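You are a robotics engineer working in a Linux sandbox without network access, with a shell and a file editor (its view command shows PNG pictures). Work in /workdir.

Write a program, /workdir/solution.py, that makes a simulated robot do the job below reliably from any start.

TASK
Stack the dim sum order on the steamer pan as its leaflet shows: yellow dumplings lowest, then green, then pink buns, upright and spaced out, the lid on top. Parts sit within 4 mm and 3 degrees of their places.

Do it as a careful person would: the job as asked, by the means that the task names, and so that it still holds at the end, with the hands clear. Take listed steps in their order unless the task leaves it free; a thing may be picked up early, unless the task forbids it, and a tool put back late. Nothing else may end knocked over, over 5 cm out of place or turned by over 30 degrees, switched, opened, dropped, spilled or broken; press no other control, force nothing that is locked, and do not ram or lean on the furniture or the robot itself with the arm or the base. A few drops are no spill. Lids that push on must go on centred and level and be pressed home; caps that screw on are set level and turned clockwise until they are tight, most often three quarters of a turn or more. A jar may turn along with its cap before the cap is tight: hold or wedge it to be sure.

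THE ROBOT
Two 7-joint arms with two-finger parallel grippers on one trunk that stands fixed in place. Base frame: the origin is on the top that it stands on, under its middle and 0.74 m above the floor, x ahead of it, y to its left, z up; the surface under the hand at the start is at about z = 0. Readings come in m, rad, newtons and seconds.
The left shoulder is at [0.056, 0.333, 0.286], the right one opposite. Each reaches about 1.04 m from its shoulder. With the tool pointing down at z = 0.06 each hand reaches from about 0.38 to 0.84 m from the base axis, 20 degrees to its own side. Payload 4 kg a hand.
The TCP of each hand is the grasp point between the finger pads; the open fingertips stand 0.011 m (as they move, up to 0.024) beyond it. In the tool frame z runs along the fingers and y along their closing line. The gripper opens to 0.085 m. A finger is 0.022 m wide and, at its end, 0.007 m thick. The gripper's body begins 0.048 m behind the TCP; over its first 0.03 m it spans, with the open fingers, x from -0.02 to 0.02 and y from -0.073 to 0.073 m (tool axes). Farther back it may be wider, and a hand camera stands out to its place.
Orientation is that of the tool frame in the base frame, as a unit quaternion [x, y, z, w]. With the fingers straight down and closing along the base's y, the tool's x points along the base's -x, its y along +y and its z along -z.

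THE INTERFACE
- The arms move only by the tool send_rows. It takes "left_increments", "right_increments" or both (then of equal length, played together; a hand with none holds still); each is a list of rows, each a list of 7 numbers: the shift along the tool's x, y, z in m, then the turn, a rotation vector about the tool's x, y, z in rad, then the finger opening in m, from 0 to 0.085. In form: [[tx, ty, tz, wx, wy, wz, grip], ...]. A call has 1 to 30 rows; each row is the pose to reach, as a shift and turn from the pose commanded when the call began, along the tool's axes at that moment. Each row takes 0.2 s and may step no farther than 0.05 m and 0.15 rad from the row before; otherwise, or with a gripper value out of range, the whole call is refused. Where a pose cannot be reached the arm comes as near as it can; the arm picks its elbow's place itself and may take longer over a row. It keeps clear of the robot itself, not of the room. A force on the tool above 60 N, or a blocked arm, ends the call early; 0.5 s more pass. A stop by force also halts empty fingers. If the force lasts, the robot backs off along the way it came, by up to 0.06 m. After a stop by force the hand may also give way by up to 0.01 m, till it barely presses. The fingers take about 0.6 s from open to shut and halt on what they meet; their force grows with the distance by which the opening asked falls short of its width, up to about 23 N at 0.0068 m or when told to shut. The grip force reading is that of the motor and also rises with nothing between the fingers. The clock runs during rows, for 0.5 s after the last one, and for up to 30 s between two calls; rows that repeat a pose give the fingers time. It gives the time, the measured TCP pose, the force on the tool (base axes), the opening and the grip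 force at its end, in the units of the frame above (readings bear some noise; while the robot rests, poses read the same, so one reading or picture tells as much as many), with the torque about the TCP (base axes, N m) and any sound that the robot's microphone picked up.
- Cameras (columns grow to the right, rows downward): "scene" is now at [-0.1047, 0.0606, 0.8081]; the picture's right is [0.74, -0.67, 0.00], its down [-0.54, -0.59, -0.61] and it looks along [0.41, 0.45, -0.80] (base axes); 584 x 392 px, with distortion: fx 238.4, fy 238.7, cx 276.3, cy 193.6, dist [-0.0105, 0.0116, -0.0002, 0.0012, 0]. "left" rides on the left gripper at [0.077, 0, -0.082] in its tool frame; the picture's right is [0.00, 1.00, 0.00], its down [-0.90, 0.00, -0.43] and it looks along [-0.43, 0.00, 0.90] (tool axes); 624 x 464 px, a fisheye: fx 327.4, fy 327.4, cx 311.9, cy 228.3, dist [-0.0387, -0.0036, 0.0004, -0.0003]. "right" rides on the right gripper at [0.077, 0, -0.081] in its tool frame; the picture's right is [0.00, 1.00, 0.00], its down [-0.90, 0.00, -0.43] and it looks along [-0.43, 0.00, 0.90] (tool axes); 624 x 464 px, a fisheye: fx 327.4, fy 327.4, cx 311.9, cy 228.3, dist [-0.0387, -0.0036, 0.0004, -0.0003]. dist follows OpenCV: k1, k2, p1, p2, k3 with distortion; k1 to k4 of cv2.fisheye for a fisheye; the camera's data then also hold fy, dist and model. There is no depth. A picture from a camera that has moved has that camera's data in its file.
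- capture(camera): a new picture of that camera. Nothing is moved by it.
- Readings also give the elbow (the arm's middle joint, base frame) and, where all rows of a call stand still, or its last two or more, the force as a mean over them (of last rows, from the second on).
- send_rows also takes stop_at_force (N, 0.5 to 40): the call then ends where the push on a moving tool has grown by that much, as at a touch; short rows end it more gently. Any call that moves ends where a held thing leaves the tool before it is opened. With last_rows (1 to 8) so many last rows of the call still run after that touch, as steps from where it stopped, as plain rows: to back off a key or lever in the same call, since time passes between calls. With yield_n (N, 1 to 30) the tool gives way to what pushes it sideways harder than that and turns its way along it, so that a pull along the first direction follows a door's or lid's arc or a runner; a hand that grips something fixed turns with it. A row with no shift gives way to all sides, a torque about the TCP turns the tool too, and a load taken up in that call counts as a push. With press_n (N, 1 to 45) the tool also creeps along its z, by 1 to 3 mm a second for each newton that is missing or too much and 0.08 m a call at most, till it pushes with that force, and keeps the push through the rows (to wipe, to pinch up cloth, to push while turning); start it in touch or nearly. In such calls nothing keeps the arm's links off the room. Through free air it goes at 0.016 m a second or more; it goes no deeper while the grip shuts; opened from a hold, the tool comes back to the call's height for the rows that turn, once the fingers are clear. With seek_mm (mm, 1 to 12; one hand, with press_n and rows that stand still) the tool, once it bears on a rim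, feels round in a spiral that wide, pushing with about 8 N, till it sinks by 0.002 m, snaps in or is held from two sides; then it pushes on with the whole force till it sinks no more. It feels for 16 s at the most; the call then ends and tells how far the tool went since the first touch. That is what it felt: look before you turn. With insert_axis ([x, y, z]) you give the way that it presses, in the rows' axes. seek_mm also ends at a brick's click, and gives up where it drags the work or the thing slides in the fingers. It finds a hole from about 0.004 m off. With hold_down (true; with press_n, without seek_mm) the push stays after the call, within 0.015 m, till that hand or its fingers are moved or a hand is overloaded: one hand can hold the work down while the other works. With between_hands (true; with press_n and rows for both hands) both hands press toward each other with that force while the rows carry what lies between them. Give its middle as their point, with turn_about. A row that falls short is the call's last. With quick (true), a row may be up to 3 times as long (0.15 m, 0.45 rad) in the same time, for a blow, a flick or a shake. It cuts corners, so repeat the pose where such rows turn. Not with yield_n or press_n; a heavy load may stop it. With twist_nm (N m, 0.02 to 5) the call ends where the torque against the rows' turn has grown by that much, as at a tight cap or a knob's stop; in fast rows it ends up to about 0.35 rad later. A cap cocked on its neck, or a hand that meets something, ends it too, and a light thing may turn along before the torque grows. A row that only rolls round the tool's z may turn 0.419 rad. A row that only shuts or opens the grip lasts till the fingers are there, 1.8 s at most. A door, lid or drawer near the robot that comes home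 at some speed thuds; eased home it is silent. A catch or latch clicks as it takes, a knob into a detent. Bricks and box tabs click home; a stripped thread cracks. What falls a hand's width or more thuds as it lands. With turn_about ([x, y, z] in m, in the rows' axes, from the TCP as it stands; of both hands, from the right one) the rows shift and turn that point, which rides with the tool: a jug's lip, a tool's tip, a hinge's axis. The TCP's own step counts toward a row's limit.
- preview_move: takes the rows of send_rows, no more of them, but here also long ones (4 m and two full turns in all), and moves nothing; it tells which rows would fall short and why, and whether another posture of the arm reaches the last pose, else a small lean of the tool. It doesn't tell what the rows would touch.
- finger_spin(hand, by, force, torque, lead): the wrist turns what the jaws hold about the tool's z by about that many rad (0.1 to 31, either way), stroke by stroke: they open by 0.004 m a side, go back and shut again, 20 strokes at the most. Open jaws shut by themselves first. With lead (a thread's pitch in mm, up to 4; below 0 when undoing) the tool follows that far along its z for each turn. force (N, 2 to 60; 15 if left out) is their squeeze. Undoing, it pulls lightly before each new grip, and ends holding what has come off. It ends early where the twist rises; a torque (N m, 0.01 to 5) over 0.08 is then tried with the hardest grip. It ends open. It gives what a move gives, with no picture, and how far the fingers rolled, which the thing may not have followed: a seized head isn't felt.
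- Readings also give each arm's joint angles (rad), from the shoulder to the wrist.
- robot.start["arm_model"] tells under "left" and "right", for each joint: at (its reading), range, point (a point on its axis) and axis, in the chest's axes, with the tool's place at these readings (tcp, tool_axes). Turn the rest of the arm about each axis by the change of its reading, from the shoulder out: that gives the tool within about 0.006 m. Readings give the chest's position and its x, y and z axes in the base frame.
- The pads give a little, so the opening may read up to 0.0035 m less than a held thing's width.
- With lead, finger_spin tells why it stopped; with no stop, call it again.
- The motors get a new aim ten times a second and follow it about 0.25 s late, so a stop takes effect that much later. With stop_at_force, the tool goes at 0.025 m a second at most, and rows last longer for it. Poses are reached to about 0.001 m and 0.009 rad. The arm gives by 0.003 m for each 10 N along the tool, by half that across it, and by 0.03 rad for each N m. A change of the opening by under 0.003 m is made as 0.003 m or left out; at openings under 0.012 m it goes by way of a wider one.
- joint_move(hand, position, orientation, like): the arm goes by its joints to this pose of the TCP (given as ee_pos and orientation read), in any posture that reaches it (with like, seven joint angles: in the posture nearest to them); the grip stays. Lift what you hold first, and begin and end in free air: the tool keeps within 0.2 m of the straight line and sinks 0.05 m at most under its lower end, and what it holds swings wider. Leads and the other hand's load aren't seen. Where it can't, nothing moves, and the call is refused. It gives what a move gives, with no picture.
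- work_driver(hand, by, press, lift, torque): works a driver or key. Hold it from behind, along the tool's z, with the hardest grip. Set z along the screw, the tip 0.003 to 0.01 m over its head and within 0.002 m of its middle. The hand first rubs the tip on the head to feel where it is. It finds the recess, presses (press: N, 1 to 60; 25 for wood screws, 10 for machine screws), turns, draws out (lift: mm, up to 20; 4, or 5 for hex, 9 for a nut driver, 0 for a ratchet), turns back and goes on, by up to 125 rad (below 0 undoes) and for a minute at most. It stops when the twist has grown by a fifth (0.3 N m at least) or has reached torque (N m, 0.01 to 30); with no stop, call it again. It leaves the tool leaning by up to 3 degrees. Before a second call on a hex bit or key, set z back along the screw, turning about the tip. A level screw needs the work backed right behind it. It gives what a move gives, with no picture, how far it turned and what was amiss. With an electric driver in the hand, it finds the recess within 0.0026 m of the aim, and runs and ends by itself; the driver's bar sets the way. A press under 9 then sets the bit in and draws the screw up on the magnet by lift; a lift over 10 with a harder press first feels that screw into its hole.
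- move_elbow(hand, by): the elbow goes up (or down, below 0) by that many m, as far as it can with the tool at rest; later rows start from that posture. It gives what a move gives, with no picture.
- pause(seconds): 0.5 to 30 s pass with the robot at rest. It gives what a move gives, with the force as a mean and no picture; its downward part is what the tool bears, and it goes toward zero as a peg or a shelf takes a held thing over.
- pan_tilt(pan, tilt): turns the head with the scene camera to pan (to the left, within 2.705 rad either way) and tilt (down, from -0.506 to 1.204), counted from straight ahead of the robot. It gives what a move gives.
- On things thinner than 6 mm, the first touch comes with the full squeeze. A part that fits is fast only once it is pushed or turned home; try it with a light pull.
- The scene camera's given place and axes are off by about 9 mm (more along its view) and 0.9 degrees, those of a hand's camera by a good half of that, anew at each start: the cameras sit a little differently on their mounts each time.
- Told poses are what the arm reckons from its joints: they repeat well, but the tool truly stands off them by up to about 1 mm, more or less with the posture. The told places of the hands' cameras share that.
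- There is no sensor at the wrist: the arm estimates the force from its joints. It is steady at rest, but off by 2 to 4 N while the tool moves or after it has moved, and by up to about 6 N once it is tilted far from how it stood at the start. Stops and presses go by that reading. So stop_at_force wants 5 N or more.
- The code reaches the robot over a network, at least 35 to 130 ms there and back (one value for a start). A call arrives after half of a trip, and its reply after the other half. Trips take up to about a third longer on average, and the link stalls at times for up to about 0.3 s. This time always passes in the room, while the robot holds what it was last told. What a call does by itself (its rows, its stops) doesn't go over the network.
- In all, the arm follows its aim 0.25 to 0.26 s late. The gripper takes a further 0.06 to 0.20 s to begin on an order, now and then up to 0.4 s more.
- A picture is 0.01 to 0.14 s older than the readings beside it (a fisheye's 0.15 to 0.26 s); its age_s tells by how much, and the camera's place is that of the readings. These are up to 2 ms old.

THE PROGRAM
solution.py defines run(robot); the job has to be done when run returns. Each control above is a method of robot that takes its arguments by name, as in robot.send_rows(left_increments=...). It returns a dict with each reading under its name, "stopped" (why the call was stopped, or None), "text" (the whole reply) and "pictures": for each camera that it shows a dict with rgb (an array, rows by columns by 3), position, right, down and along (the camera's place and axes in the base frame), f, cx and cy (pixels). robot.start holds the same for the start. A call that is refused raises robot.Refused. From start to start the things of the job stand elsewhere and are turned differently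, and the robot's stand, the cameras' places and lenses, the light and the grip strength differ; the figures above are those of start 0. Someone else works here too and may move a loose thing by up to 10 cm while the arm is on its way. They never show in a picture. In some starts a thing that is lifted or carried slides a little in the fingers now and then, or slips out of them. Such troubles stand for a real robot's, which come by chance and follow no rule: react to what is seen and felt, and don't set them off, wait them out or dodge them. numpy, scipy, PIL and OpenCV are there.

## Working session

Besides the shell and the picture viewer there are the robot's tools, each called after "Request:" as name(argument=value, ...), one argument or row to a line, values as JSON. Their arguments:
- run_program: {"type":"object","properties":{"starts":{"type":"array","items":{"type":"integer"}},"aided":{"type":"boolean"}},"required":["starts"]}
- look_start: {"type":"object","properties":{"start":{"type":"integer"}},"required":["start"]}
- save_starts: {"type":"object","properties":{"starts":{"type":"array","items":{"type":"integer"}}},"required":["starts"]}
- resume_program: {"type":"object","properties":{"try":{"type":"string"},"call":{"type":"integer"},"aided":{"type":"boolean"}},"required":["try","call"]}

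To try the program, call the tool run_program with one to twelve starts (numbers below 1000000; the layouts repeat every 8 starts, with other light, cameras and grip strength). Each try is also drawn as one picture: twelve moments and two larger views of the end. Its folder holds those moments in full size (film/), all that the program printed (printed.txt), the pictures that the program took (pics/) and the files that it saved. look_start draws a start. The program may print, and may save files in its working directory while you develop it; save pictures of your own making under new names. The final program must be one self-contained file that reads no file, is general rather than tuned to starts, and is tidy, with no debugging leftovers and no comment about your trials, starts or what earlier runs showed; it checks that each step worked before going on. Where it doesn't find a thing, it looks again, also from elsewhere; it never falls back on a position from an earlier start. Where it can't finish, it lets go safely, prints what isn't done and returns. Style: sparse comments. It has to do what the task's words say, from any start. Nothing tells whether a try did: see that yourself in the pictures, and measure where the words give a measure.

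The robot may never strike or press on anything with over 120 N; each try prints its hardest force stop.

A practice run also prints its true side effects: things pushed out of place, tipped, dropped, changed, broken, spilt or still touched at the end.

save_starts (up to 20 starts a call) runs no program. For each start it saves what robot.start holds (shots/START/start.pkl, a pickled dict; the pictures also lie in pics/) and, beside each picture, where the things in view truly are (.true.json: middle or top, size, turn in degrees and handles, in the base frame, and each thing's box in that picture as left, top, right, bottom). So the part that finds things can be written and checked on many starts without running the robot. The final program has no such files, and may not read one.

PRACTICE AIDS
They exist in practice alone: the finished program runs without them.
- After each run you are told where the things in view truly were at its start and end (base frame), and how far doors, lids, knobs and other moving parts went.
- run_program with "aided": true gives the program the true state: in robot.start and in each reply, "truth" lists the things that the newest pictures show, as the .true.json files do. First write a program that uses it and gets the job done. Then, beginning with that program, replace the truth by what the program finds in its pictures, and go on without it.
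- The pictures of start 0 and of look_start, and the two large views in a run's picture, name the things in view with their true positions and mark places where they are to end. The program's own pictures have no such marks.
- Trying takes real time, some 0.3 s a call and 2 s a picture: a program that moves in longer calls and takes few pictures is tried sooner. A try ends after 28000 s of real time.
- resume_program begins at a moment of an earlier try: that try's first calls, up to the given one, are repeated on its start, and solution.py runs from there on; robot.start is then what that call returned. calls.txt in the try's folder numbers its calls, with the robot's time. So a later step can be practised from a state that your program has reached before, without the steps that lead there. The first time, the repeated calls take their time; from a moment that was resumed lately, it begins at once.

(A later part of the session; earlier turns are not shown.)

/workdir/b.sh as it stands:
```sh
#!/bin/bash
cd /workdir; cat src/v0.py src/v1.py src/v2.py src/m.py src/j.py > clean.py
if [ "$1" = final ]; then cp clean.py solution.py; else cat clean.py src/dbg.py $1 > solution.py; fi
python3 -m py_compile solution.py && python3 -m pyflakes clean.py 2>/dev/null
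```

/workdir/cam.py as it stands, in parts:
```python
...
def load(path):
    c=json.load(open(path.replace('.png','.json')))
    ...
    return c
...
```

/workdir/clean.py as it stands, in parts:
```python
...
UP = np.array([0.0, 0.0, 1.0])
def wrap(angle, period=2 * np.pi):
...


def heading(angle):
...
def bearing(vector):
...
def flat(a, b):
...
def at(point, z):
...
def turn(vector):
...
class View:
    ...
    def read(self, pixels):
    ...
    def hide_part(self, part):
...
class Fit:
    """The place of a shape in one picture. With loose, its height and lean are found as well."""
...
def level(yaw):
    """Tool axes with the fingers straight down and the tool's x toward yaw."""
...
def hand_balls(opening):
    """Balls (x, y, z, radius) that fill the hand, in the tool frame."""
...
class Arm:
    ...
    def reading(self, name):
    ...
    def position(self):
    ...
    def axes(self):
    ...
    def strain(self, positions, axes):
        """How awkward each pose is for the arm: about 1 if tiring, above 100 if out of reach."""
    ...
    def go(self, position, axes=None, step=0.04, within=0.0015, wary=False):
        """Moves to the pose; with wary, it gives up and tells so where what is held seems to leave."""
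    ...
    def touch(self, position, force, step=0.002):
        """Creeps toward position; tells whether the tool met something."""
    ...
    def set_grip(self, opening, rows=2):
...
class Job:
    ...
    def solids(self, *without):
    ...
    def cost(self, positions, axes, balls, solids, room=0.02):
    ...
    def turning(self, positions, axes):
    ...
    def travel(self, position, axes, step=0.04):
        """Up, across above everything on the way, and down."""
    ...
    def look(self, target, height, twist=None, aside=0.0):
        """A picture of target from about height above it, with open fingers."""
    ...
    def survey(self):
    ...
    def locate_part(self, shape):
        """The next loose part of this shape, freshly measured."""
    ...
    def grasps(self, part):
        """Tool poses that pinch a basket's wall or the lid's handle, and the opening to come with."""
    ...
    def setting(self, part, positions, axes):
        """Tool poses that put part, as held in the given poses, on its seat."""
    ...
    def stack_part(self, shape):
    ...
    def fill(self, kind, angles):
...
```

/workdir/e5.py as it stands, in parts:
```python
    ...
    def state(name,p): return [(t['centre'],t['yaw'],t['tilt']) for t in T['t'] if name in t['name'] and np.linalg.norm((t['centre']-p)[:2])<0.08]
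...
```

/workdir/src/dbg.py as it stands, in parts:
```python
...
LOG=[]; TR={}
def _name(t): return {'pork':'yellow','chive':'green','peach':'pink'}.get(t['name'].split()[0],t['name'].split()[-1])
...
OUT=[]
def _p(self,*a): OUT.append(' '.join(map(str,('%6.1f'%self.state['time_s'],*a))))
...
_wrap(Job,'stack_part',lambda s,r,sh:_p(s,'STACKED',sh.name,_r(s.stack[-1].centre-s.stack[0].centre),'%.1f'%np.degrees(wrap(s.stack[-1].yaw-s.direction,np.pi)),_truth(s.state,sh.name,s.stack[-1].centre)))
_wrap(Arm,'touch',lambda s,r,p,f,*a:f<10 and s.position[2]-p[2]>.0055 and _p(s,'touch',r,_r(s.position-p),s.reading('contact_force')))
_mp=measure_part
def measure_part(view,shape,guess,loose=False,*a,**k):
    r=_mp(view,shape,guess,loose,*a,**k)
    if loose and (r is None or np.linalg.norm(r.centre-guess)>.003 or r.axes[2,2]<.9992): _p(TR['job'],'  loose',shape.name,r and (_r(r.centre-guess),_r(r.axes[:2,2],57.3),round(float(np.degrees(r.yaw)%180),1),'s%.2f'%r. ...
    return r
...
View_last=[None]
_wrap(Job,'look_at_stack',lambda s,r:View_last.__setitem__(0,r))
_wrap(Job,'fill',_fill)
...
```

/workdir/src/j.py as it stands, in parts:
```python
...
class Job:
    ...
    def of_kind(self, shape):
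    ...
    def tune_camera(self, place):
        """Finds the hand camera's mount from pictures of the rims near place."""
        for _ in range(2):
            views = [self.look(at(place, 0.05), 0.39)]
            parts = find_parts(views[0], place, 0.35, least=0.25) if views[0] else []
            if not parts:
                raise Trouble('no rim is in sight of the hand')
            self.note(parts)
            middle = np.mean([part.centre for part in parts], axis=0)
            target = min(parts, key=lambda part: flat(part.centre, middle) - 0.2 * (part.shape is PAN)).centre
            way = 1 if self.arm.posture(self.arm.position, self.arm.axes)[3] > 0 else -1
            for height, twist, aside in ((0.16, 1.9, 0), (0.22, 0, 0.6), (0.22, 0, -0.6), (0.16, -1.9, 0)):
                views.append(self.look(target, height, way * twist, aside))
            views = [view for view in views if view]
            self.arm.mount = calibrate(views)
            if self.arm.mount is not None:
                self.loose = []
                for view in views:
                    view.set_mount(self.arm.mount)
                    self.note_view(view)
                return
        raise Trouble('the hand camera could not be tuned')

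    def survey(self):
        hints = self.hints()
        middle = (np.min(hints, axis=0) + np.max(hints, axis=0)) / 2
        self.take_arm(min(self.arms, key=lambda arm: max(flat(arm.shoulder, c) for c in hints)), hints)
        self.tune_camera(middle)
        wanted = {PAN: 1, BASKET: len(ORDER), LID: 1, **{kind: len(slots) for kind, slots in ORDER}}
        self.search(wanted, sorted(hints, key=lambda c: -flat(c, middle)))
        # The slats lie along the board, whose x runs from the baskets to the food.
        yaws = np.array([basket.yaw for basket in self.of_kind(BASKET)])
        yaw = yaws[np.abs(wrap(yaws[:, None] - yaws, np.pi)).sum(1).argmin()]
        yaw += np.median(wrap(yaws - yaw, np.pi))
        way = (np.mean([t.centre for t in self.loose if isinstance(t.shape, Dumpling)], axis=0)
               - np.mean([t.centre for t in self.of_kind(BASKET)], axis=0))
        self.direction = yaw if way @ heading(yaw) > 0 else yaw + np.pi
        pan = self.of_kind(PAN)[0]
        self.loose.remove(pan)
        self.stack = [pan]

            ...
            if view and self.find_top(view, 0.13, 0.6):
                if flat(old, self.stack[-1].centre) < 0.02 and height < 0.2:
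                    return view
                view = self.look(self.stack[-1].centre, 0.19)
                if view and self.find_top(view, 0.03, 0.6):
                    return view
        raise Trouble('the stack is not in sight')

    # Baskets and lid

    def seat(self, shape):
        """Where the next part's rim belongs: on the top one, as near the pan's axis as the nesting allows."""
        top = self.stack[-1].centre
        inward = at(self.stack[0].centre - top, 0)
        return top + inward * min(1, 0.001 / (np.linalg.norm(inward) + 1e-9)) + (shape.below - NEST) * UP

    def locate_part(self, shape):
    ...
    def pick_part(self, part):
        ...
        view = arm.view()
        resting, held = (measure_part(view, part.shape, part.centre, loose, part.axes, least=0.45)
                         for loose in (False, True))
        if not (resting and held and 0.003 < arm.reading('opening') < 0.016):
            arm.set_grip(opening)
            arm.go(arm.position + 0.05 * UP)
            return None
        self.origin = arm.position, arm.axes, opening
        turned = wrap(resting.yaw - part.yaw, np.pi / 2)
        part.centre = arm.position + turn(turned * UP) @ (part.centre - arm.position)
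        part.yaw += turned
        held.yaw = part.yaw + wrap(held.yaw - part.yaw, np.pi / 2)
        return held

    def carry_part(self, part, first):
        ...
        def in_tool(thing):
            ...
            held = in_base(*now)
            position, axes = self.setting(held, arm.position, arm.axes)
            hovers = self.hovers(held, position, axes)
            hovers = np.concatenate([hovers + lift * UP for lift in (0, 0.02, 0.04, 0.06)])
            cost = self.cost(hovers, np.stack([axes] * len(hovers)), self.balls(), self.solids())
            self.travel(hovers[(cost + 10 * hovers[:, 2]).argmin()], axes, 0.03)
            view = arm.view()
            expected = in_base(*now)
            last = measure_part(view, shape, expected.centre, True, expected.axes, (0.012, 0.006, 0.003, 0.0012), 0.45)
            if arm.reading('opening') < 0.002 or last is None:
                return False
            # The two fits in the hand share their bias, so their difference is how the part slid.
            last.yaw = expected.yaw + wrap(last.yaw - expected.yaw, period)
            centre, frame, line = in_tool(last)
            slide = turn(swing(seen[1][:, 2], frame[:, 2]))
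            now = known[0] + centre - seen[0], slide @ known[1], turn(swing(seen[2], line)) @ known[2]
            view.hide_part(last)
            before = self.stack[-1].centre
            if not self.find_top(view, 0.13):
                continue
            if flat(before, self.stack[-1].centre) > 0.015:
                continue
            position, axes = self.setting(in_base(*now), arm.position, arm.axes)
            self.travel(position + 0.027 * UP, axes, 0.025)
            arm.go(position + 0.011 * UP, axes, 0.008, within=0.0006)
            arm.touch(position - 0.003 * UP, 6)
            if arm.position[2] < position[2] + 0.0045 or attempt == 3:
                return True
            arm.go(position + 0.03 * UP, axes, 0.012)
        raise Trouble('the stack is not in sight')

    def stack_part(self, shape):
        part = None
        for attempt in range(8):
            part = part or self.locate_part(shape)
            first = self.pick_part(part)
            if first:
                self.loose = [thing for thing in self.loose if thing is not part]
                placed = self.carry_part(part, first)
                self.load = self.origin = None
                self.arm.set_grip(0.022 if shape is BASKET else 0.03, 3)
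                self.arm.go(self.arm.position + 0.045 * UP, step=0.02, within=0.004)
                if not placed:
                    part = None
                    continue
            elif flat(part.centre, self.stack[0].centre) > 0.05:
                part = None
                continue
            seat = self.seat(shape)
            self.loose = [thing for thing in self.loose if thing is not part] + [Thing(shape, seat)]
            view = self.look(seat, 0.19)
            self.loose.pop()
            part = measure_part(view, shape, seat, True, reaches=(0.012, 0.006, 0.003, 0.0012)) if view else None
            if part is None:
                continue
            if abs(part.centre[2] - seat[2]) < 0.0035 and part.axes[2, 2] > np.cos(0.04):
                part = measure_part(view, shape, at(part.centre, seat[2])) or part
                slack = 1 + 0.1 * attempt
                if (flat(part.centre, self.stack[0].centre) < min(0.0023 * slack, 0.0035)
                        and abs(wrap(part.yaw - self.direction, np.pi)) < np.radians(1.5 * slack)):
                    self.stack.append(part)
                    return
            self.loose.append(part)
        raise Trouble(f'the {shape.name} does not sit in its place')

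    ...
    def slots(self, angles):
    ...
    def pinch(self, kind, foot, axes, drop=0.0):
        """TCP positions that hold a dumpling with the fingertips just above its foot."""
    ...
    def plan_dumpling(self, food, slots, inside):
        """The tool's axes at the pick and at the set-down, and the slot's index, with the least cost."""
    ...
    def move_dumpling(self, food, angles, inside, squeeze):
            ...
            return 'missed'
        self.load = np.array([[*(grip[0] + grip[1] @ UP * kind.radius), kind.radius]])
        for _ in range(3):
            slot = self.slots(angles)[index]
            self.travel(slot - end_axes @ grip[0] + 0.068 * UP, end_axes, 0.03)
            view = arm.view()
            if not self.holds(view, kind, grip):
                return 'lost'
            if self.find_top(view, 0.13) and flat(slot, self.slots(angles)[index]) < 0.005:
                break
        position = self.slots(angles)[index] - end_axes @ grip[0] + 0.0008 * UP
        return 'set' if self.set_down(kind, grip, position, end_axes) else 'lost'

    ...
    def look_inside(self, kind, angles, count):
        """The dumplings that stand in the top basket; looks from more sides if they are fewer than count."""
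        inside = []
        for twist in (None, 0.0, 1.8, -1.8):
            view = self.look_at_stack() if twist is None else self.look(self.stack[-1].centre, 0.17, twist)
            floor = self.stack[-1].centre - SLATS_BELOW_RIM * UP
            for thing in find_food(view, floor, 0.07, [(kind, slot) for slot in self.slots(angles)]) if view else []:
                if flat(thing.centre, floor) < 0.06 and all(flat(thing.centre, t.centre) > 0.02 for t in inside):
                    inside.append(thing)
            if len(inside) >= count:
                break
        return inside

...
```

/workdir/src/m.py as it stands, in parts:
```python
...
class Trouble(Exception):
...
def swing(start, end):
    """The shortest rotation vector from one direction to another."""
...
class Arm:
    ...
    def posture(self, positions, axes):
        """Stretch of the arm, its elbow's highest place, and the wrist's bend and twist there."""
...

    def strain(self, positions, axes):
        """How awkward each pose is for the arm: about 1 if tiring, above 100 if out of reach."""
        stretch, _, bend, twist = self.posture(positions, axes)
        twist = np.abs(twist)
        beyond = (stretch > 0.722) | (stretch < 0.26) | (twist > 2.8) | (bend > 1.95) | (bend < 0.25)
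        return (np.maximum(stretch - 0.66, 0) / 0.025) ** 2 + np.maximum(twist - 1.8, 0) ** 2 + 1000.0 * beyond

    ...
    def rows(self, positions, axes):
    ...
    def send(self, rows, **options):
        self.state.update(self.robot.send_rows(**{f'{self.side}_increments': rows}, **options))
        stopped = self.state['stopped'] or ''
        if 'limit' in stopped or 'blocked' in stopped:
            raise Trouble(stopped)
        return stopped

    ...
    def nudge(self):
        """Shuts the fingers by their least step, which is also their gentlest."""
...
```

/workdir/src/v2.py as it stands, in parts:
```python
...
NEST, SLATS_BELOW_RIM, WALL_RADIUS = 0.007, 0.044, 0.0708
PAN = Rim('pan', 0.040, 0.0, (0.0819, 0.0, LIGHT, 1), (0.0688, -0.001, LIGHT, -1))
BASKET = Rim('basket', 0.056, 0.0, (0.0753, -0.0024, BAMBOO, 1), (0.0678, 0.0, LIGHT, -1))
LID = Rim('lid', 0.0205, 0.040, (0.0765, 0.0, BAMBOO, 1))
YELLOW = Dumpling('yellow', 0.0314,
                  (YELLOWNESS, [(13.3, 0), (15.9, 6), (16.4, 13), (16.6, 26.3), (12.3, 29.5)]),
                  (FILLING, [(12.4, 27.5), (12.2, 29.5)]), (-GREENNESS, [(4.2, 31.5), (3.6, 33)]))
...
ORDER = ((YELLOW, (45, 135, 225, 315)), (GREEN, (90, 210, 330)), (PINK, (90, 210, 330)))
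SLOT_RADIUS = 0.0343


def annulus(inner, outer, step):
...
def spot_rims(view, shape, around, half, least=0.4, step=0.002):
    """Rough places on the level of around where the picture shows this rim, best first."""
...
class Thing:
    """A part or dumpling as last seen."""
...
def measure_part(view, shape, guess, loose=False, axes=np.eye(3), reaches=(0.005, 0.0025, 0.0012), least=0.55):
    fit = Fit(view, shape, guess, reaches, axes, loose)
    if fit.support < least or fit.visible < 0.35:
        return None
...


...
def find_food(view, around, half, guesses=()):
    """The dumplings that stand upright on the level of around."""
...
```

View /workdir/runs/023_start54/film.png

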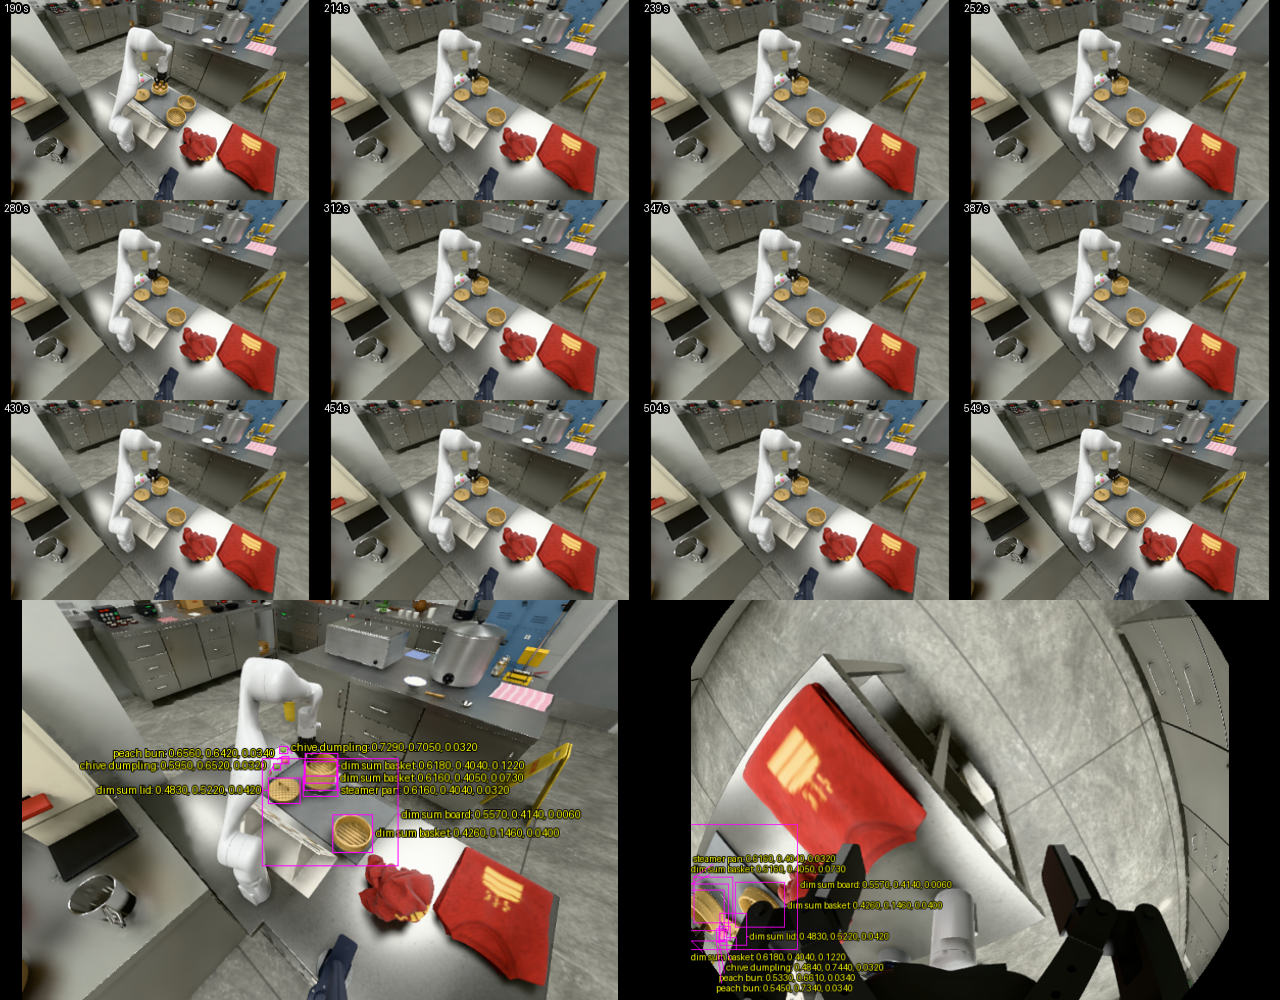

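```bash
cd /workdir && cat > e16.py <<'E'

def run(robot):
    job=Job(robot); rng=np.random.default_rng(int(np.asarray(robot.start['pictures']['scene']['rgb']).sum()))
    job.survey(); job.stack_part(BASKET); job.fill(YELLOW,(45,225)); arm=job.arm
    part=job.locate_part(BASKET); c0=job.stack[0].centre
    job.look((c0*2+part.centre)/3,.36)
    T=lambda n:[u for u in job.state['truth'] if _name(u)==n]
    P=np.array(T('pan')[0]['centre']); Y=np.radians(T('pan')[0]['yaw'])
    def snap():
        b=sorted([u for u in T('basket') if flat(u['centre'],P)<.03],key=lambda u:u['centre'][2])
        ys=[u for u in T('yellow') if flat(u['centre'],P)<.07]
        return np.array([[*(np.array(u['centre'])-at(P,0))*1e3,u['yaw']] for u in b+ys])
    ps,As,_=job.grasps(part); en,ea=job.setting(part,ps,As)
    i=(job.cost(ps,As,hand_balls(.03),job.solids(part))+arm.strain(en+.04*UP,ea)+job.turning(ps,As)+rng.uniform(0,1,len(ps))).argmin()
    arm.grip=.03; job.travel(ps[i]+.045*UP,As[i]); arm.go(ps[i],As[i],.012); arm.set_grip(0,3); z0=arm.position[2]; arm.go(ps[i]+.12*UP,As[i],.02)
    S=at(en[i],z0+.082); arm.go(S+.035*UP,ea[i],.025); REC=[]
    def grip(o,n):
        try: arm.set_grip(o,n)
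        except Trouble as t: print(k,o,str(t)[:90])
    try:
      for k in range(100):
        v=k%5; s=snap(); d=at(s[0,:2]*.5-s[1,:2]+rng.normal(0,.6,2),0)*1e-3
        Rz=turn(np.radians(s[0,3]-s[1,3]+rng.normal(0,.7))*UP); c=at(P[:2]+s[1,:2]*1e-3,0); A=Rz@level(bearing(arm.axes[:,0])); G=at(c+Rz@(arm.position-c)+d,S[2])
        arm.go(G+.011*UP,A,.008,within=.001); r=[snap()]
        if v==0: arm.touch(G-.003*UP,6)
        elif v==4: arm.touch(G-.0012*UP,6,.001)
        else: arm.touch(G+[.0015,.0015,.003][v-1]*UP,8)
        z=arm.position[2]-G[2]; F=arm.reading('contact_force')
        r.append(snap())
        if v>1: grip(.0125,2)
        grip(.022,3); r.append(snap())
        arm.go(G,A,.005,within=.001); grip(0,3); r.append(snap()); S[2]=.5*(arm.position[2]+z0+.082)
        arm.go(arm.position+.012*UP,step=.006,within=.004); r.append(snap()); REC.append((v,0,z,F,np.array(r)))
    except Exception as t: print(k,t)
    pickle.dump(REC,open('rec.pkl','wb'))
E
sed -i 's/fit.support < least or fit.visible < 0.35/fit.support < least or fit.visible < (0.2 if flat(view.position, guess) < 0.12 else 0.35)/' src/v2.py; ./b.sh e16.py; cat > t22.py <<'E'
import pickle,sys,glob,numpy as np
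np.set_printoptions(suppress=True,linewidth=170,precision=1)
R=sum([pickle.load(open(f,'rb')) for f in glob.glob(f'runs/{sys.argv[1]}_*/rec.pkl')],[])
def ch(r,i):
    d=r[4][i+1]-r[4][i]; d[:,3]=(d[:,3]+180)%360-180
    return [np.hypot(*d[0,:2]),abs(d[0,3]),max([0]+[np.hypot(*x[:2]) for x in d[2:]]),np.hypot(*d[1,:2]),abs(d[1,3])]
def rep(n,X):
    X=np.array(X); big=(X[:,0]>1.5)|(X[:,1]>1)|(X[:,2]>1.5)
    print('   ',n,'lower events',big.sum(),X[big][:4,:3].round().astype(int).tolist(),'own mean',X[:,3:].mean(0),'own>1.5',(X[:,3]>1.5).sum(),'max',X[:,3:].max(0))
for v in sorted({r[0] for r in R}):
    Q=[r for r in R if r[0]==v]; print('V',v,len(Q),'z %.1f'%(np.mean([r[2] for r in Q])*1e3),'ztrue %.1f'%np.mean([r[4][1,1,2] for r in Q]))
    for i,n in enumerate(('down','open')): rep(n,[ch(r,i) for r in Q])
for m in sorted({r[1] for r in R}):
  for i,n in((2,'shut'),(3,'lift')): rep('%d %s'%(m,n),[ch(r,i) for r in R if r[1]==m])
E
```

```text
(no output)
```

Request:
run_program(
  starts=[47,48,52,54],
  aided=true,
)

```text
start 47: the program ran to its end; ended at 1134 s after 875 calls; force stops 2, the hardest at 60 N; side effects: dimsum basket1 is still touched; picture: runs/024_start47/film.png
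truly, at the start (base frame, m): dim sum basket middle [0.269, -0.226, 0.04], turned 35.0 degrees; pork dumpling middle [0.713, 0.04, 0.03], turned 35.0 degrees; pork dumpling middle [0.738, 0.133, 0.03], turned 85.0 degrees; pork dumpling middle [0.703, 0.184, 0.03], turned 135.0 degrees; pork dumpling middle [0.571, 0.243, 0.03], turned -175.0 degrees; dim sum basket middle [0.161, -0.089, 0.04], turned 35.0 degrees; chive dumpling middle [0.774, 0.082, 0.032], turned 35.0 degrees; chive dumpling middle [0.642, 0.141, 0.032], turned 85.0 degrees; chive dumpling middle [0.632, 0.285, 0.032], turned 135.0 degrees; dim sum basket middle [0.304, 0.011, 0.04], turned 35.0 degrees; peach bun middle [0.677, 0.09, 0.034], turned 35.0 degrees; peach bun middle [0.606, 0.192, 0.034], turned 85.0 degrees; peach bun middle [0.667, 0.234, 0.034], turned 135.0 degrees; dim sum lid middle [0.471, 0.131, 0.042], turned 35.0 degrees; dim sum leaflet middle [0.338, 0.308, 0.133], turned 37.0 degrees; dim sum tray middle [0.672, 0.162, 0.018], turned 35.0 degrees
truly, at the end (base frame, m): dim sum basket middle [0.478, -0.044, 0.134], turned 28.0 degrees; pork dumpling middle [0.488, -0.016, 0.071], turned 102.0 degrees; pork dumpling middle [0.463, -0.088, 0.071], turned -25.0 degrees; pork dumpling middle [0.703, 0.184, 0.03], turned 135.0 degrees; pork dumpling middle [0.571, 0.243, 0.03], turned -175.0 degrees; dim sum basket middle [0.161, -0.089, 0.04], turned 35.0 degrees; chive dumpling middle [0.774, 0.082, 0.032], turned 35.0 degrees; chive dumpling middle [0.642, 0.141, 0.032], turned 85.0 degrees; chive dumpling middle [0.632, 0.285, 0.032], turned 135.0 degrees; dim sum basket middle [0.478, -0.045, 0.073], turned 28.0 degrees; peach bun middle [0.677, 0.09, 0.034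], turned 35.0 degrees; peach bun middle [0.606, 0.192, 0.034], turned 85.0 degrees; peach bun middle [0.667, 0.234, 0.034], turned 135.0 degrees; dim sum lid middle [0.471, 0.131, 0.042], turned 35.0 degrees; steamer pan middle [0.477, -0.044, 0.032], turned 35.0 degrees; dim sum board middle [0.444, 0.003, 0.006], turned 35.0 degrees
2 0 stopped in row 2 (left hand): the force on the tool passed its limit at 60 N (the readings
34 0 stopped in row 3 (left hand): the force on the tool passed its limit at 60 N (the readings

start 48: the program ran to its end; ended at 1622 s after 869 calls; force stops 0; side effects: none; picture: runs/024_start48/film.png
truly, at the start (base frame, m): dim sum basket middle [0.548, 0.223, 0.04], turned 82.0 degrees; pork dumpling middle [0.657, 0.729, 0.03], turned 82.0 degrees; pork dumpling middle [0.606, 0.811, 0.03], turned 132.0 degrees; pork dumpling middle [0.545, 0.82, 0.03], turned -178.0 degrees; pork dumpling middle [0.411, 0.764, 0.03], turned -128.0 degrees; dim sum basket middle [0.375, 0.238, 0.04], turned 82.0 degrees; chive dumpling middle [0.667, 0.802, 0.032], turned 82.0 degrees; chive dumpling middle [0.534, 0.746, 0.032], turned 132.0 degrees; chive dumpling middle [0.422, 0.837, 0.032], turned -178.0 degrees; dim sum basket middle [0.399, 0.411, 0.04], turned 82.0 degrees; peach bun middle [0.596, 0.738, 0.034], turned 82.0 degrees; peach bun middle [0.473, 0.755, 0.034], turned 132.0 degrees; peach bun middle [0.483, 0.828, 0.034], turned -178.0 degrees; dim sum lid middle [0.425, 0.614, 0.042], turned 82.0 degrees; staff t-shirt middle [0.261, 0.004, 0.044], its own corners (two of the hem, then the upper outer ends) [[0.356, -0.001, 0.004], [0.248, -0.014, 0.002], [0.359, 0.12, 0.012], [0.321, -0.065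, 0.001]], the middle of its top edge [0.156, 0.051, 0.005], 12% lying open; dim sum leaflet middle [0.221, 0.59, 0.133], turned 82.0 degrees
truly, at the end (base frame, m): dim sum basket middle [0.518, 0.283, 0.04], turned 103.0 degrees; pork dumpling middle [0.539, 0.527, 0.071], turned 179.0 degrees; pork dumpling middle [0.581, 0.473, 0.071], turned 48.0 degrees; pork dumpling middle [0.545, 0.82, 0.03], turned -178.0 degrees; pork dumpling middle [0.411, 0.764, 0.03], turned -128.0 degrees; dim sum basket middle [0.37, 0.236, 0.04], turned 82.0 degrees; chive dumpling middle [0.667, 0.802, 0.032], turned 82.0 degrees; chive dumpling middle [0.534, 0.746, 0.032], turned 132.0 degrees; chive dumpling middle [0.422, 0.837, 0.032], turned -178.0 degrees; dim sum basket middle [0.561, 0.5, 0.073], turned 81.0 degrees; peach bun middle [0.596, 0.738, 0.034], turned 82.0 degrees; peach bun middle [0.473, 0.755, 0.034], turned 132.0 degrees; peach bun middle [0.483, 0.828, 0.034], turned -178.0 degrees; dim sum lid middle [0.425, 0.614, 0.042], turned 82.0 degrees; steamer pan middle [0.56, 0.499, 0.032], turned 82.0 degrees; dim sum board middle [0.501, 0.508, 0.006], turned 82.0 degrees

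start 52: the program ran to its end; ended at 1083 s after 846 calls; force stops 1, the hardest at 60 N; side effects: dimsum basket1 is still touched; picture: runs/024_start52/film.png
truly, at the start (base frame, m): dim sum basket middle [0.572, 0.184, 0.04], turned 78.0 degrees; pork dumpling middle [0.716, 0.681, 0.03], turned 78.0 degrees; pork dumpling middle [0.671, 0.766, 0.03], turned 128.0 degrees; pork dumpling middle [0.611, 0.779, 0.03], turned 178.0 degrees; pork dumpling middle [0.474, 0.733, 0.03], turned -132.0 degrees; dim sum basket middle [0.4, 0.211, 0.04], turned 78.0 degrees; chive dumpling middle [0.732, 0.753, 0.032], turned 78.0 degrees; chive dumpling middle [0.595, 0.707, 0.032], turned 128.0 degrees; chive dumpling middle [0.489, 0.805, 0.032], turned 178.0 degrees; dim sum basket middle [0.436, 0.382, 0.04], turned 78.0 degrees; peach bun middle [0.656, 0.694, 0.034], turned 78.0 degrees; peach bun middle [0.534, 0.72, 0.034], turned 128.0 degrees; peach bun middle [0.55, 0.792, 0.034], turned 178.0 degrees; dim sum lid middle [0.476, 0.583, 0.042], turned 78.0 degrees; staff t-shirt middle [0.27, -0.015, 0.044], its own corners (two of the hem, then the upper outer ends) [[0.364, -0.026, 0.004], [0.255, -0.031, 0.002], [0.375, 0.095, 0.012], [0.325, -0.088, 0.001]], the middle of its top edge [0.168, 0.04, 0.005], 12% lying open; dim sum leaflet middle [0.259, 0.617, 0.133], turned 72.0 degrees
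truly, at the end (base frame, m): dim sum basket middle [0.603, 0.457, 0.135], turned 66.0 degrees; pork dumpling middle [0.59, 0.484, 0.071], turned 170.0 degrees; pork dumpling middle [0.621, 0.42, 0.071], turned 25.0 degrees; pork dumpling middle [0.611, 0.779, 0.03], turned 178.0 degrees; pork dumpling middle [0.474, 0.733, 0.03], turned -132.0 degrees; dim sum basket middle [0.4, 0.211, 0.04], turned 78.0 degrees; chive dumpling middle [0.732, 0.753, 0.032], turned 78.0 degrees; chive dumpling middle [0.595, 0.707, 0.032], turned 128.0 degrees; chive dumpling middle [0.489, 0.805, 0.032], turned 178.0 degrees; dim sum basket middle [0.602, 0.458, 0.073], turned 66.0 degrees; peach bun middle [0.656, 0.694, 0.034], turned 78.0 degrees; peach bun middle [0.534, 0.72, 0.034], turned 128.0 degrees; peach bun middle [0.55, 0.792, 0.034], turned 178.0 degrees; dim sum lid middle [0.476, 0.583, 0.042], turned 78.0 degrees; steamer pan middle [0.603, 0.458, 0.032], turned 78.0 degrees; dim sum board middle [0.544, 0.471, 0.006], turned 78.0 degrees
35 0 stopped in row 2 (left hand): the force on the tool passed its limit at 60 N (the readings

start 54: the program ran to its end; ended at 1130 s after 870 calls; force stops 0; side effects: dimsum basket1 is still touched; picture: runs/024_start54/film.png
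truly, at the start (base frame, m): dim sum basket middle [0.6, 0.128, 0.04], turned 81.0 degrees; pork dumpling middle [0.717, 0.632, 0.03], turned 81.0 degrees; pork dumpling middle [0.668, 0.715, 0.03], turned 131.0 degrees; pork dumpling middle [0.606, 0.725, 0.03], turned -179.0 degrees; pork dumpling middle [0.472, 0.671, 0.03], turned -129.0 degrees; dim sum basket middle [0.426, 0.146, 0.04], turned 81.0 degrees; chive dumpling middle [0.729, 0.705, 0.032], turned 81.0 degrees; chive dumpling middle [0.595, 0.652, 0.032], turned 131.0 degrees; chive dumpling middle [0.484, 0.744, 0.032], turned -179.0 degrees; dim sum basket middle [0.454, 0.319, 0.04], turned 81.0 degrees; peach bun middle [0.656, 0.642, 0.034], turned 81.0 degrees; peach bun middle [0.533, 0.661, 0.034], turned 131.0 degrees; peach bun middle [0.545, 0.734, 0.034], turned -179.0 degrees; dim sum lid middle [0.483, 0.522, 0.042], turned 81.0 degrees; folded staff t-shirt middle [0.433, -0.367, 0.029], turned 82.0 degrees; folded staff t-shirt middle [0.439, -0.362, 0.01], turned 80.0 degrees
truly, at the end (base frame, m): dim sum basket middle [0.615, 0.405, 0.134], turned 86.0 degrees; pork dumpling middle [0.638, 0.38, 0.071], turned 25.0 degrees; pork dumpling middle [0.59, 0.43, 0.071], turned -113.0 degrees; pork dumpling middle [0.606, 0.725, 0.03], turned -179.0 degrees; pork dumpling middle [0.472, 0.671, 0.03], turned -129.0 degrees; dim sum basket middle [0.426, 0.146, 0.04], turned 81.0 degrees; chive dumpling middle [0.729, 0.705, 0.032], turned 81.0 degrees; chive dumpling middle [0.595, 0.652, 0.032], turned 131.0 degrees; chive dumpling middle [0.484, 0.744, 0.032], turned -179.0 degrees; dim sum basket middle [0.614, 0.404, 0.073], turned 86.0 degrees; peach bun middle [0.656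, 0.642, 0.034], turned 81.0 degrees; peach bun middle [0.533, 0.661, 0.034], turned 131.0 degrees; peach bun middle [0.545, 0.734, 0.034], turned -179.0 degrees; dim sum lid middle [0.483, 0.522, 0.042], turned 81.0 degrees; steamer pan middle [0.615, 0.404, 0.032], turned 81.0 degrees; dim sum board middle [0.557, 0.414, 0.006], turned 81.0 degrees
```

```bash
cd /workdir && python3 t22.py 024
```

```text
V 0 80 z -0.8 ztrue 109.3
    down lower events 0 [] own mean [0.7 0. ] own>1.5 3 max [2.2 1. ]
    open lower events 0 [] own mean [0.1 0. ] own>1.5 2 max [2.2 1. ]
V 1 80 z 1.4 ztrue 110.3
    down lower events 0 [] own mean [0.5 0.1] own>1.5 0 max [1.4 1. ]
    open lower events 1 [[3, 1, 4]] own mean [0.3 0.1] own>1.5 4 max [3.2 1. ]
V 2 80 z 1.3 ztrue 110.2
    down lower events 0 [] own mean [0.6 0.1] own>1.5 4 max [2.2 1. ]
    open lower events 0 [] own mean [0.3 0.1] own>1.5 1 max [3.6 1. ]
V 3 80 z 2.9 ztrue 111.4
    down lower events 0 [] own mean [0.5 0. ] own>1.5 3 max [2.2 1. ]
    open lower events 0 [] own mean [0.4 0.1] own>1.5 1 max [2. 1.]
V 4 80 z -0.4 ztrue 109.2
    down lower events 0 [] own mean [0.6 0. ] own>1.5 4 max [2.2 1. ]
    open lower events 3 [[2, 2, 1], [2, 0, 2], [1, 1, 2]] own mean [0.3 0.1] own>1.5 5 max [4. 1.]
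    0 shut lower events 11 [[3, 2, 3], [1, 1, 2], [3, 4, 1], [0, 0, 9]] own mean [0.6 0.2] own>1.5 27 max [4.1 4. ]
    0 lift lower events 5 [[2, 1, 1], [1, 1, 8], [2, 1, 3], [1, 2, 2]] own mean [0.4 0.1] own>1.5 0 max [1.4 1. ]
```

```bash
cd /workdir && python3 - <<'E'
j=open('src/j.py').read()
def rep(a,b,new):
    global j
    i=j.index(a); k=j.index(b,i); j=j[:i]+new+j[k:]
rep("        pan = self.of_kind(PAN)[0]\n","    # Baskets and lid",'''        pan = self.locate_part(PAN)
        pan = self.gauge(PAN, pan.centre) or pan
        self.loose = [thing for thing in self.loose if thing.shape is not PAN]
        self.stack = [pan]

    def gauge(self, shape, seat):
        """The part at seat, as the mean of two pictures from opposite sides; as first seen if it is not level there."""
        parts, side = [], self.arm.side_of_twist()
        for twist in (1.5 * side, -1.5 * side):
            view = self.look(seat, 0.18, twist)
            part = view and measure_part(view, shape, seat, True, reaches=WIDE)
            if part and abs(part.centre[2] - seat[2]) < 0.0035 and part.axes[2, 2] > np.cos(0.04):
                part = measure_part(view, shape, at(part.centre, seat[2]))
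            parts += [part] if part else []
        level_parts = [part for part in parts if part.centre[2] == seat[2]]
        if not level_parts:
            return parts[0] if parts else None
        first, last = level_parts[0], level_parts[-1]
        if flat(first.centre, last.centre) > 0.005:
            return last
        return Thing(shape, (first.centre + last.centre) / 2, first.yaw + wrap(last.yaw - first.yaw, np.pi / 2) / 2)

    def find_top(self, view, half):
        """Measures the top of the stack anew; gives where this picture shows it, or None."""
        top = self.stack[-1]
        for guess in [top.centre] + spot_rims(view, top.shape, top.centre, half):
            fit = Fit(view, top.shape, guess)
            if fit.support > 0.6 and fit.visible > 0.3:
                shift = fit.centre - top.centre
                moved = np.linalg.norm(shift) > 0.004
                for thing in self.stack if moved else [top]:
                    thing.centre = thing.centre + shift * (1 if moved else 0.25 * fit.visible ** 2)
                return fit.centre
        return None

    def look_at_stack(self, twist=None):
        """A close picture of the stack, and by how much it shows things off their places."""
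        for height in (0.18, 0.3, 0.18):
            old = self.stack[-1].centre
            view = self.look(old, height, twist)
            seen = self.find_top(view, 0.13) if view else None
            if seen is not None and flat(seen, old) < 0.03 and height < 0.2:
                return view, seen - self.stack[-1].centre
        raise Trouble('the stack is not in sight')

''')
j=j.replace("way = 1 if self.arm.posture(self.arm.position, self.arm.axes)[3] > 0 else -1","way = self.arm.side_of_twist()")
j=j.replace("min(1, 0.001 / (np.linalg.norm(inward)","min(1, 0.0013 / (np.linalg.norm(inward)")
j=j.replace('''        turned = wrap(resting.yaw - part.yaw, np.pi / 2)
        part.centre = arm.position + turn(turned * UP) @ (part.centre - arm.position)
        part.yaw += turned
''','''        turned = wrap(resting.yaw - check.yaw, np.pi / 2)
        pinched = arm.position + turn(turned * UP) @ (part.centre - arm.position)
        part.centre = pinched + arm.axes[:, 0] * ((resting.centre - pinched) @ arm.axes[:, 0]) / 2
        part.yaw += wrap(resting.yaw - part.yaw, np.pi / 2)
''')
rep("            # The two fits in the hand share","            view.hide_part(last)",'''            # The two fits in the hand share their bias, so their difference is how the part slid.
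            last.yaw = expected.yaw + wrap(last.yaw - expected.yaw, period)
            centre, frame, line = in_tool(last)
            lean, spin = swing(seen[1][:, 2], frame[:, 2]), swing(seen[2], line)
            slid = np.linalg.norm(centre - seen[0]) > 0.0025 or np.linalg.norm([lean, spin], axis=1).max() > 0.03
            if slid:
                now = known[0] + centre - seen[0], turn(lean) @ known[1], turn(spin) @ known[2]
''')
j=j.replace('''            if not self.find_top(view, 0.13):
                continue
            if flat(before, self.stack[-1].centre) > 0.015:
''','''            if self.find_top(view, 0.13) is None or flat(before, self.stack[-1].centre) > 0.004:
''')
j=j.replace('''            arm.touch(position - 0.003 * UP, 6)
''','''            # It is let go just short of its seat: a held part drags along what it touches.
            arm.touch(position + (0.001 if slid else 0.002) * UP, 7)
''')
j=j.replace("(0.012, 0.006, 0.003, 0.0012), 0.45)","WIDE, 0.45)")
j=j.replace('''                self.arm.set_grip(0.022 if shape is BASKET else 0.03, 3)
''','''                self.arm.set_grip(self.arm.reading('opening') + 0.006)
                self.arm.set_grip(0.022 if shape is BASKET else 0.03, 3)
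''')
rep("            view = self.look(seat, 0.19)\n","        raise Trouble(f'the {shape.name} does not sit",'''            part = self.gauge(shape, seat)
            self.loose.pop()
            if part is None:
                continue
            if (part.centre[2] == seat[2] and flat(part.centre, self.stack[0].centre) < 0.003
                    and abs(wrap(part.yaw - self.direction, np.pi)) < np.radians(2.2)):
                self.stack.append(part)
                return
            self.loose.append(part)
''')
j=j.replace("if self.find_top(view, 0.13) and flat(slot, self.slots(angles)[index]) < 0.005:","if self.find_top(view, 0.13) is not None and flat(slot, self.slots(angles)[index]) < 0.004:")
rep("            view = self.look_at_stack() if twist is None","                if flat(thing.centre, floor) < 0.06",'''            view, bias = self.look_at_stack(twist)
            floor = self.stack[-1].centre - SLATS_BELOW_RIM * UP
            for thing in find_food(view, floor, 0.07, [(kind, slot) for slot in self.slots(angles)]):
                thing.centre -= bias
''')
open('src/j.py','w').write(j)
m=open('src/m.py').read()
m=m.replace('''    def strain(self''','''    def side_of_twist(self):
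        return 1 if self.posture(self.position, self.axes)[3] > 0 else -1

    def strain(self''')
m=m.replace('''        if 'limit' in stopped or 'blocked' in stopped:
''','''        if ('limit' in stopped or 'blocked' in stopped) and any(rows[-1][:6]):
''')
open('src/m.py','w').write(m)
v=open('src/v2.py').read()
v=v.replace("SLOT_RADIUS = 0.0343\n","SLOT_RADIUS = 0.0343\nWIDE = (0.012, 0.006, 0.003, 0.0012)\n")
open('src/v2.py','w').write(v)
d=open('src/dbg.py').read()
d=d.replace("lambda s,r:View_last.__setitem__(0,r))","lambda s,r,*a:View_last.__setitem__(0,r[0]))").replace("s.position[2]-p[2]>.0055","s.position[2]-p[2]>.0015").replace("np.linalg.norm(r.centre-guess)>.003 or r.axes[2,2]<.9992","np.linalg.norm(r.centre-guess)>.0045 or r.axes[2,2]<.9986")
open('src/dbg.py','w').write(d)
E
cat > e17.py <<'E'

def run(robot):
    job=Job(robot); rng=np.random.default_rng(int(np.asarray(robot.start['pictures']['scene']['rgb']).sum()))
    job.survey(); job.stack_part(BASKET); arm=job.arm
    foods=[t for t in job.loose if isinstance(t.shape,Dumpling)]; rng.shuffle(foods); top=job.stack[-1].centre; lid=job.of_kind(LID)[0].centre
    try:
      for i,f in enumerate(foods):
        k=f.shape; A,EA,_=job.plan_dumpling(f,job.slots(np.array([rng.uniform(0,360)])),[]); arm.grip=k.width+.012
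        job.travel(job.pinch(k,f.centre,A)+.06*UP,A); arm.view()
        u=min([u for u in job.state['truth'] if _name(u)==k.name],key=lambda u:flat(u['centre'],f.centre))
        if flat(u['centre'],f.centre)>.005 or u['tilt']>3 or any(.001<flat(w['centre'],u['centre'])<.055 for w in job.state['truth'] if _name(w) in('yellow','green','pink')): continue
        p=job.pinch(k,at(u['centre'],.016),A); job.loose.remove(f)
        arm.go(p,A,.012,within=.0007); arm.set_grip(k.width*.935+.006,1); arm.nudge(); arm.nudge(); arm.go(p+.05*UP,A,.012,within=.004)
        w=i%5; H=top[2]-.044+.068+.02
        goal=at(top+.034*heading(rng.uniform(0,6.3)),H) if w in(0,3) else at(p,H) if w==1 else at(p+(top-p)*rng.uniform(.15,.7),H)
        job.travel(goal,A,.03); arm.set_grip(k.width+.012); robot.pause(seconds=2); arm.grip=.085; arm.go(at(goal,.36),within=.01); arm.view()
        known=[t.centre for t in job.loose if t.shape is k]
        us=[u for u in job.state['truth'] if _name(u)==k.name and all(flat(u['centre'],c)>.012 for c in known)]
        if not us: _p(job,k.name,w,'gone'); continue
        u=min(us,key=lambda u:flat(u['centre'],goal)); c=np.array(u['centre']); _p(job,'DROP',k.name,w,'rolled %.0f'%(flat(c,goal)*1e3),'z %.0f'%(c[2]*1e3),'tilt',u['tilt'],'yaw',u['yaw'],u['size'])
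        job.loose.append(Thing(k,c-.016*UP))
        if u['tilt']>8:
            s=arm.side_of_twist()
            for tw in(1.9*s,0,-1.9*s): job.look(c,.17,tw,rng.choice([-.4,0,.4]))
    except Exception: print(traceback.format_exc()[-400:])
    open('notes.txt','w').write('\n'.join(OUT)+'\n'); pickle.dump(LOG,open('log.pkl','wb'))
E
./b.sh e17.py
```

```text
(no output)
```

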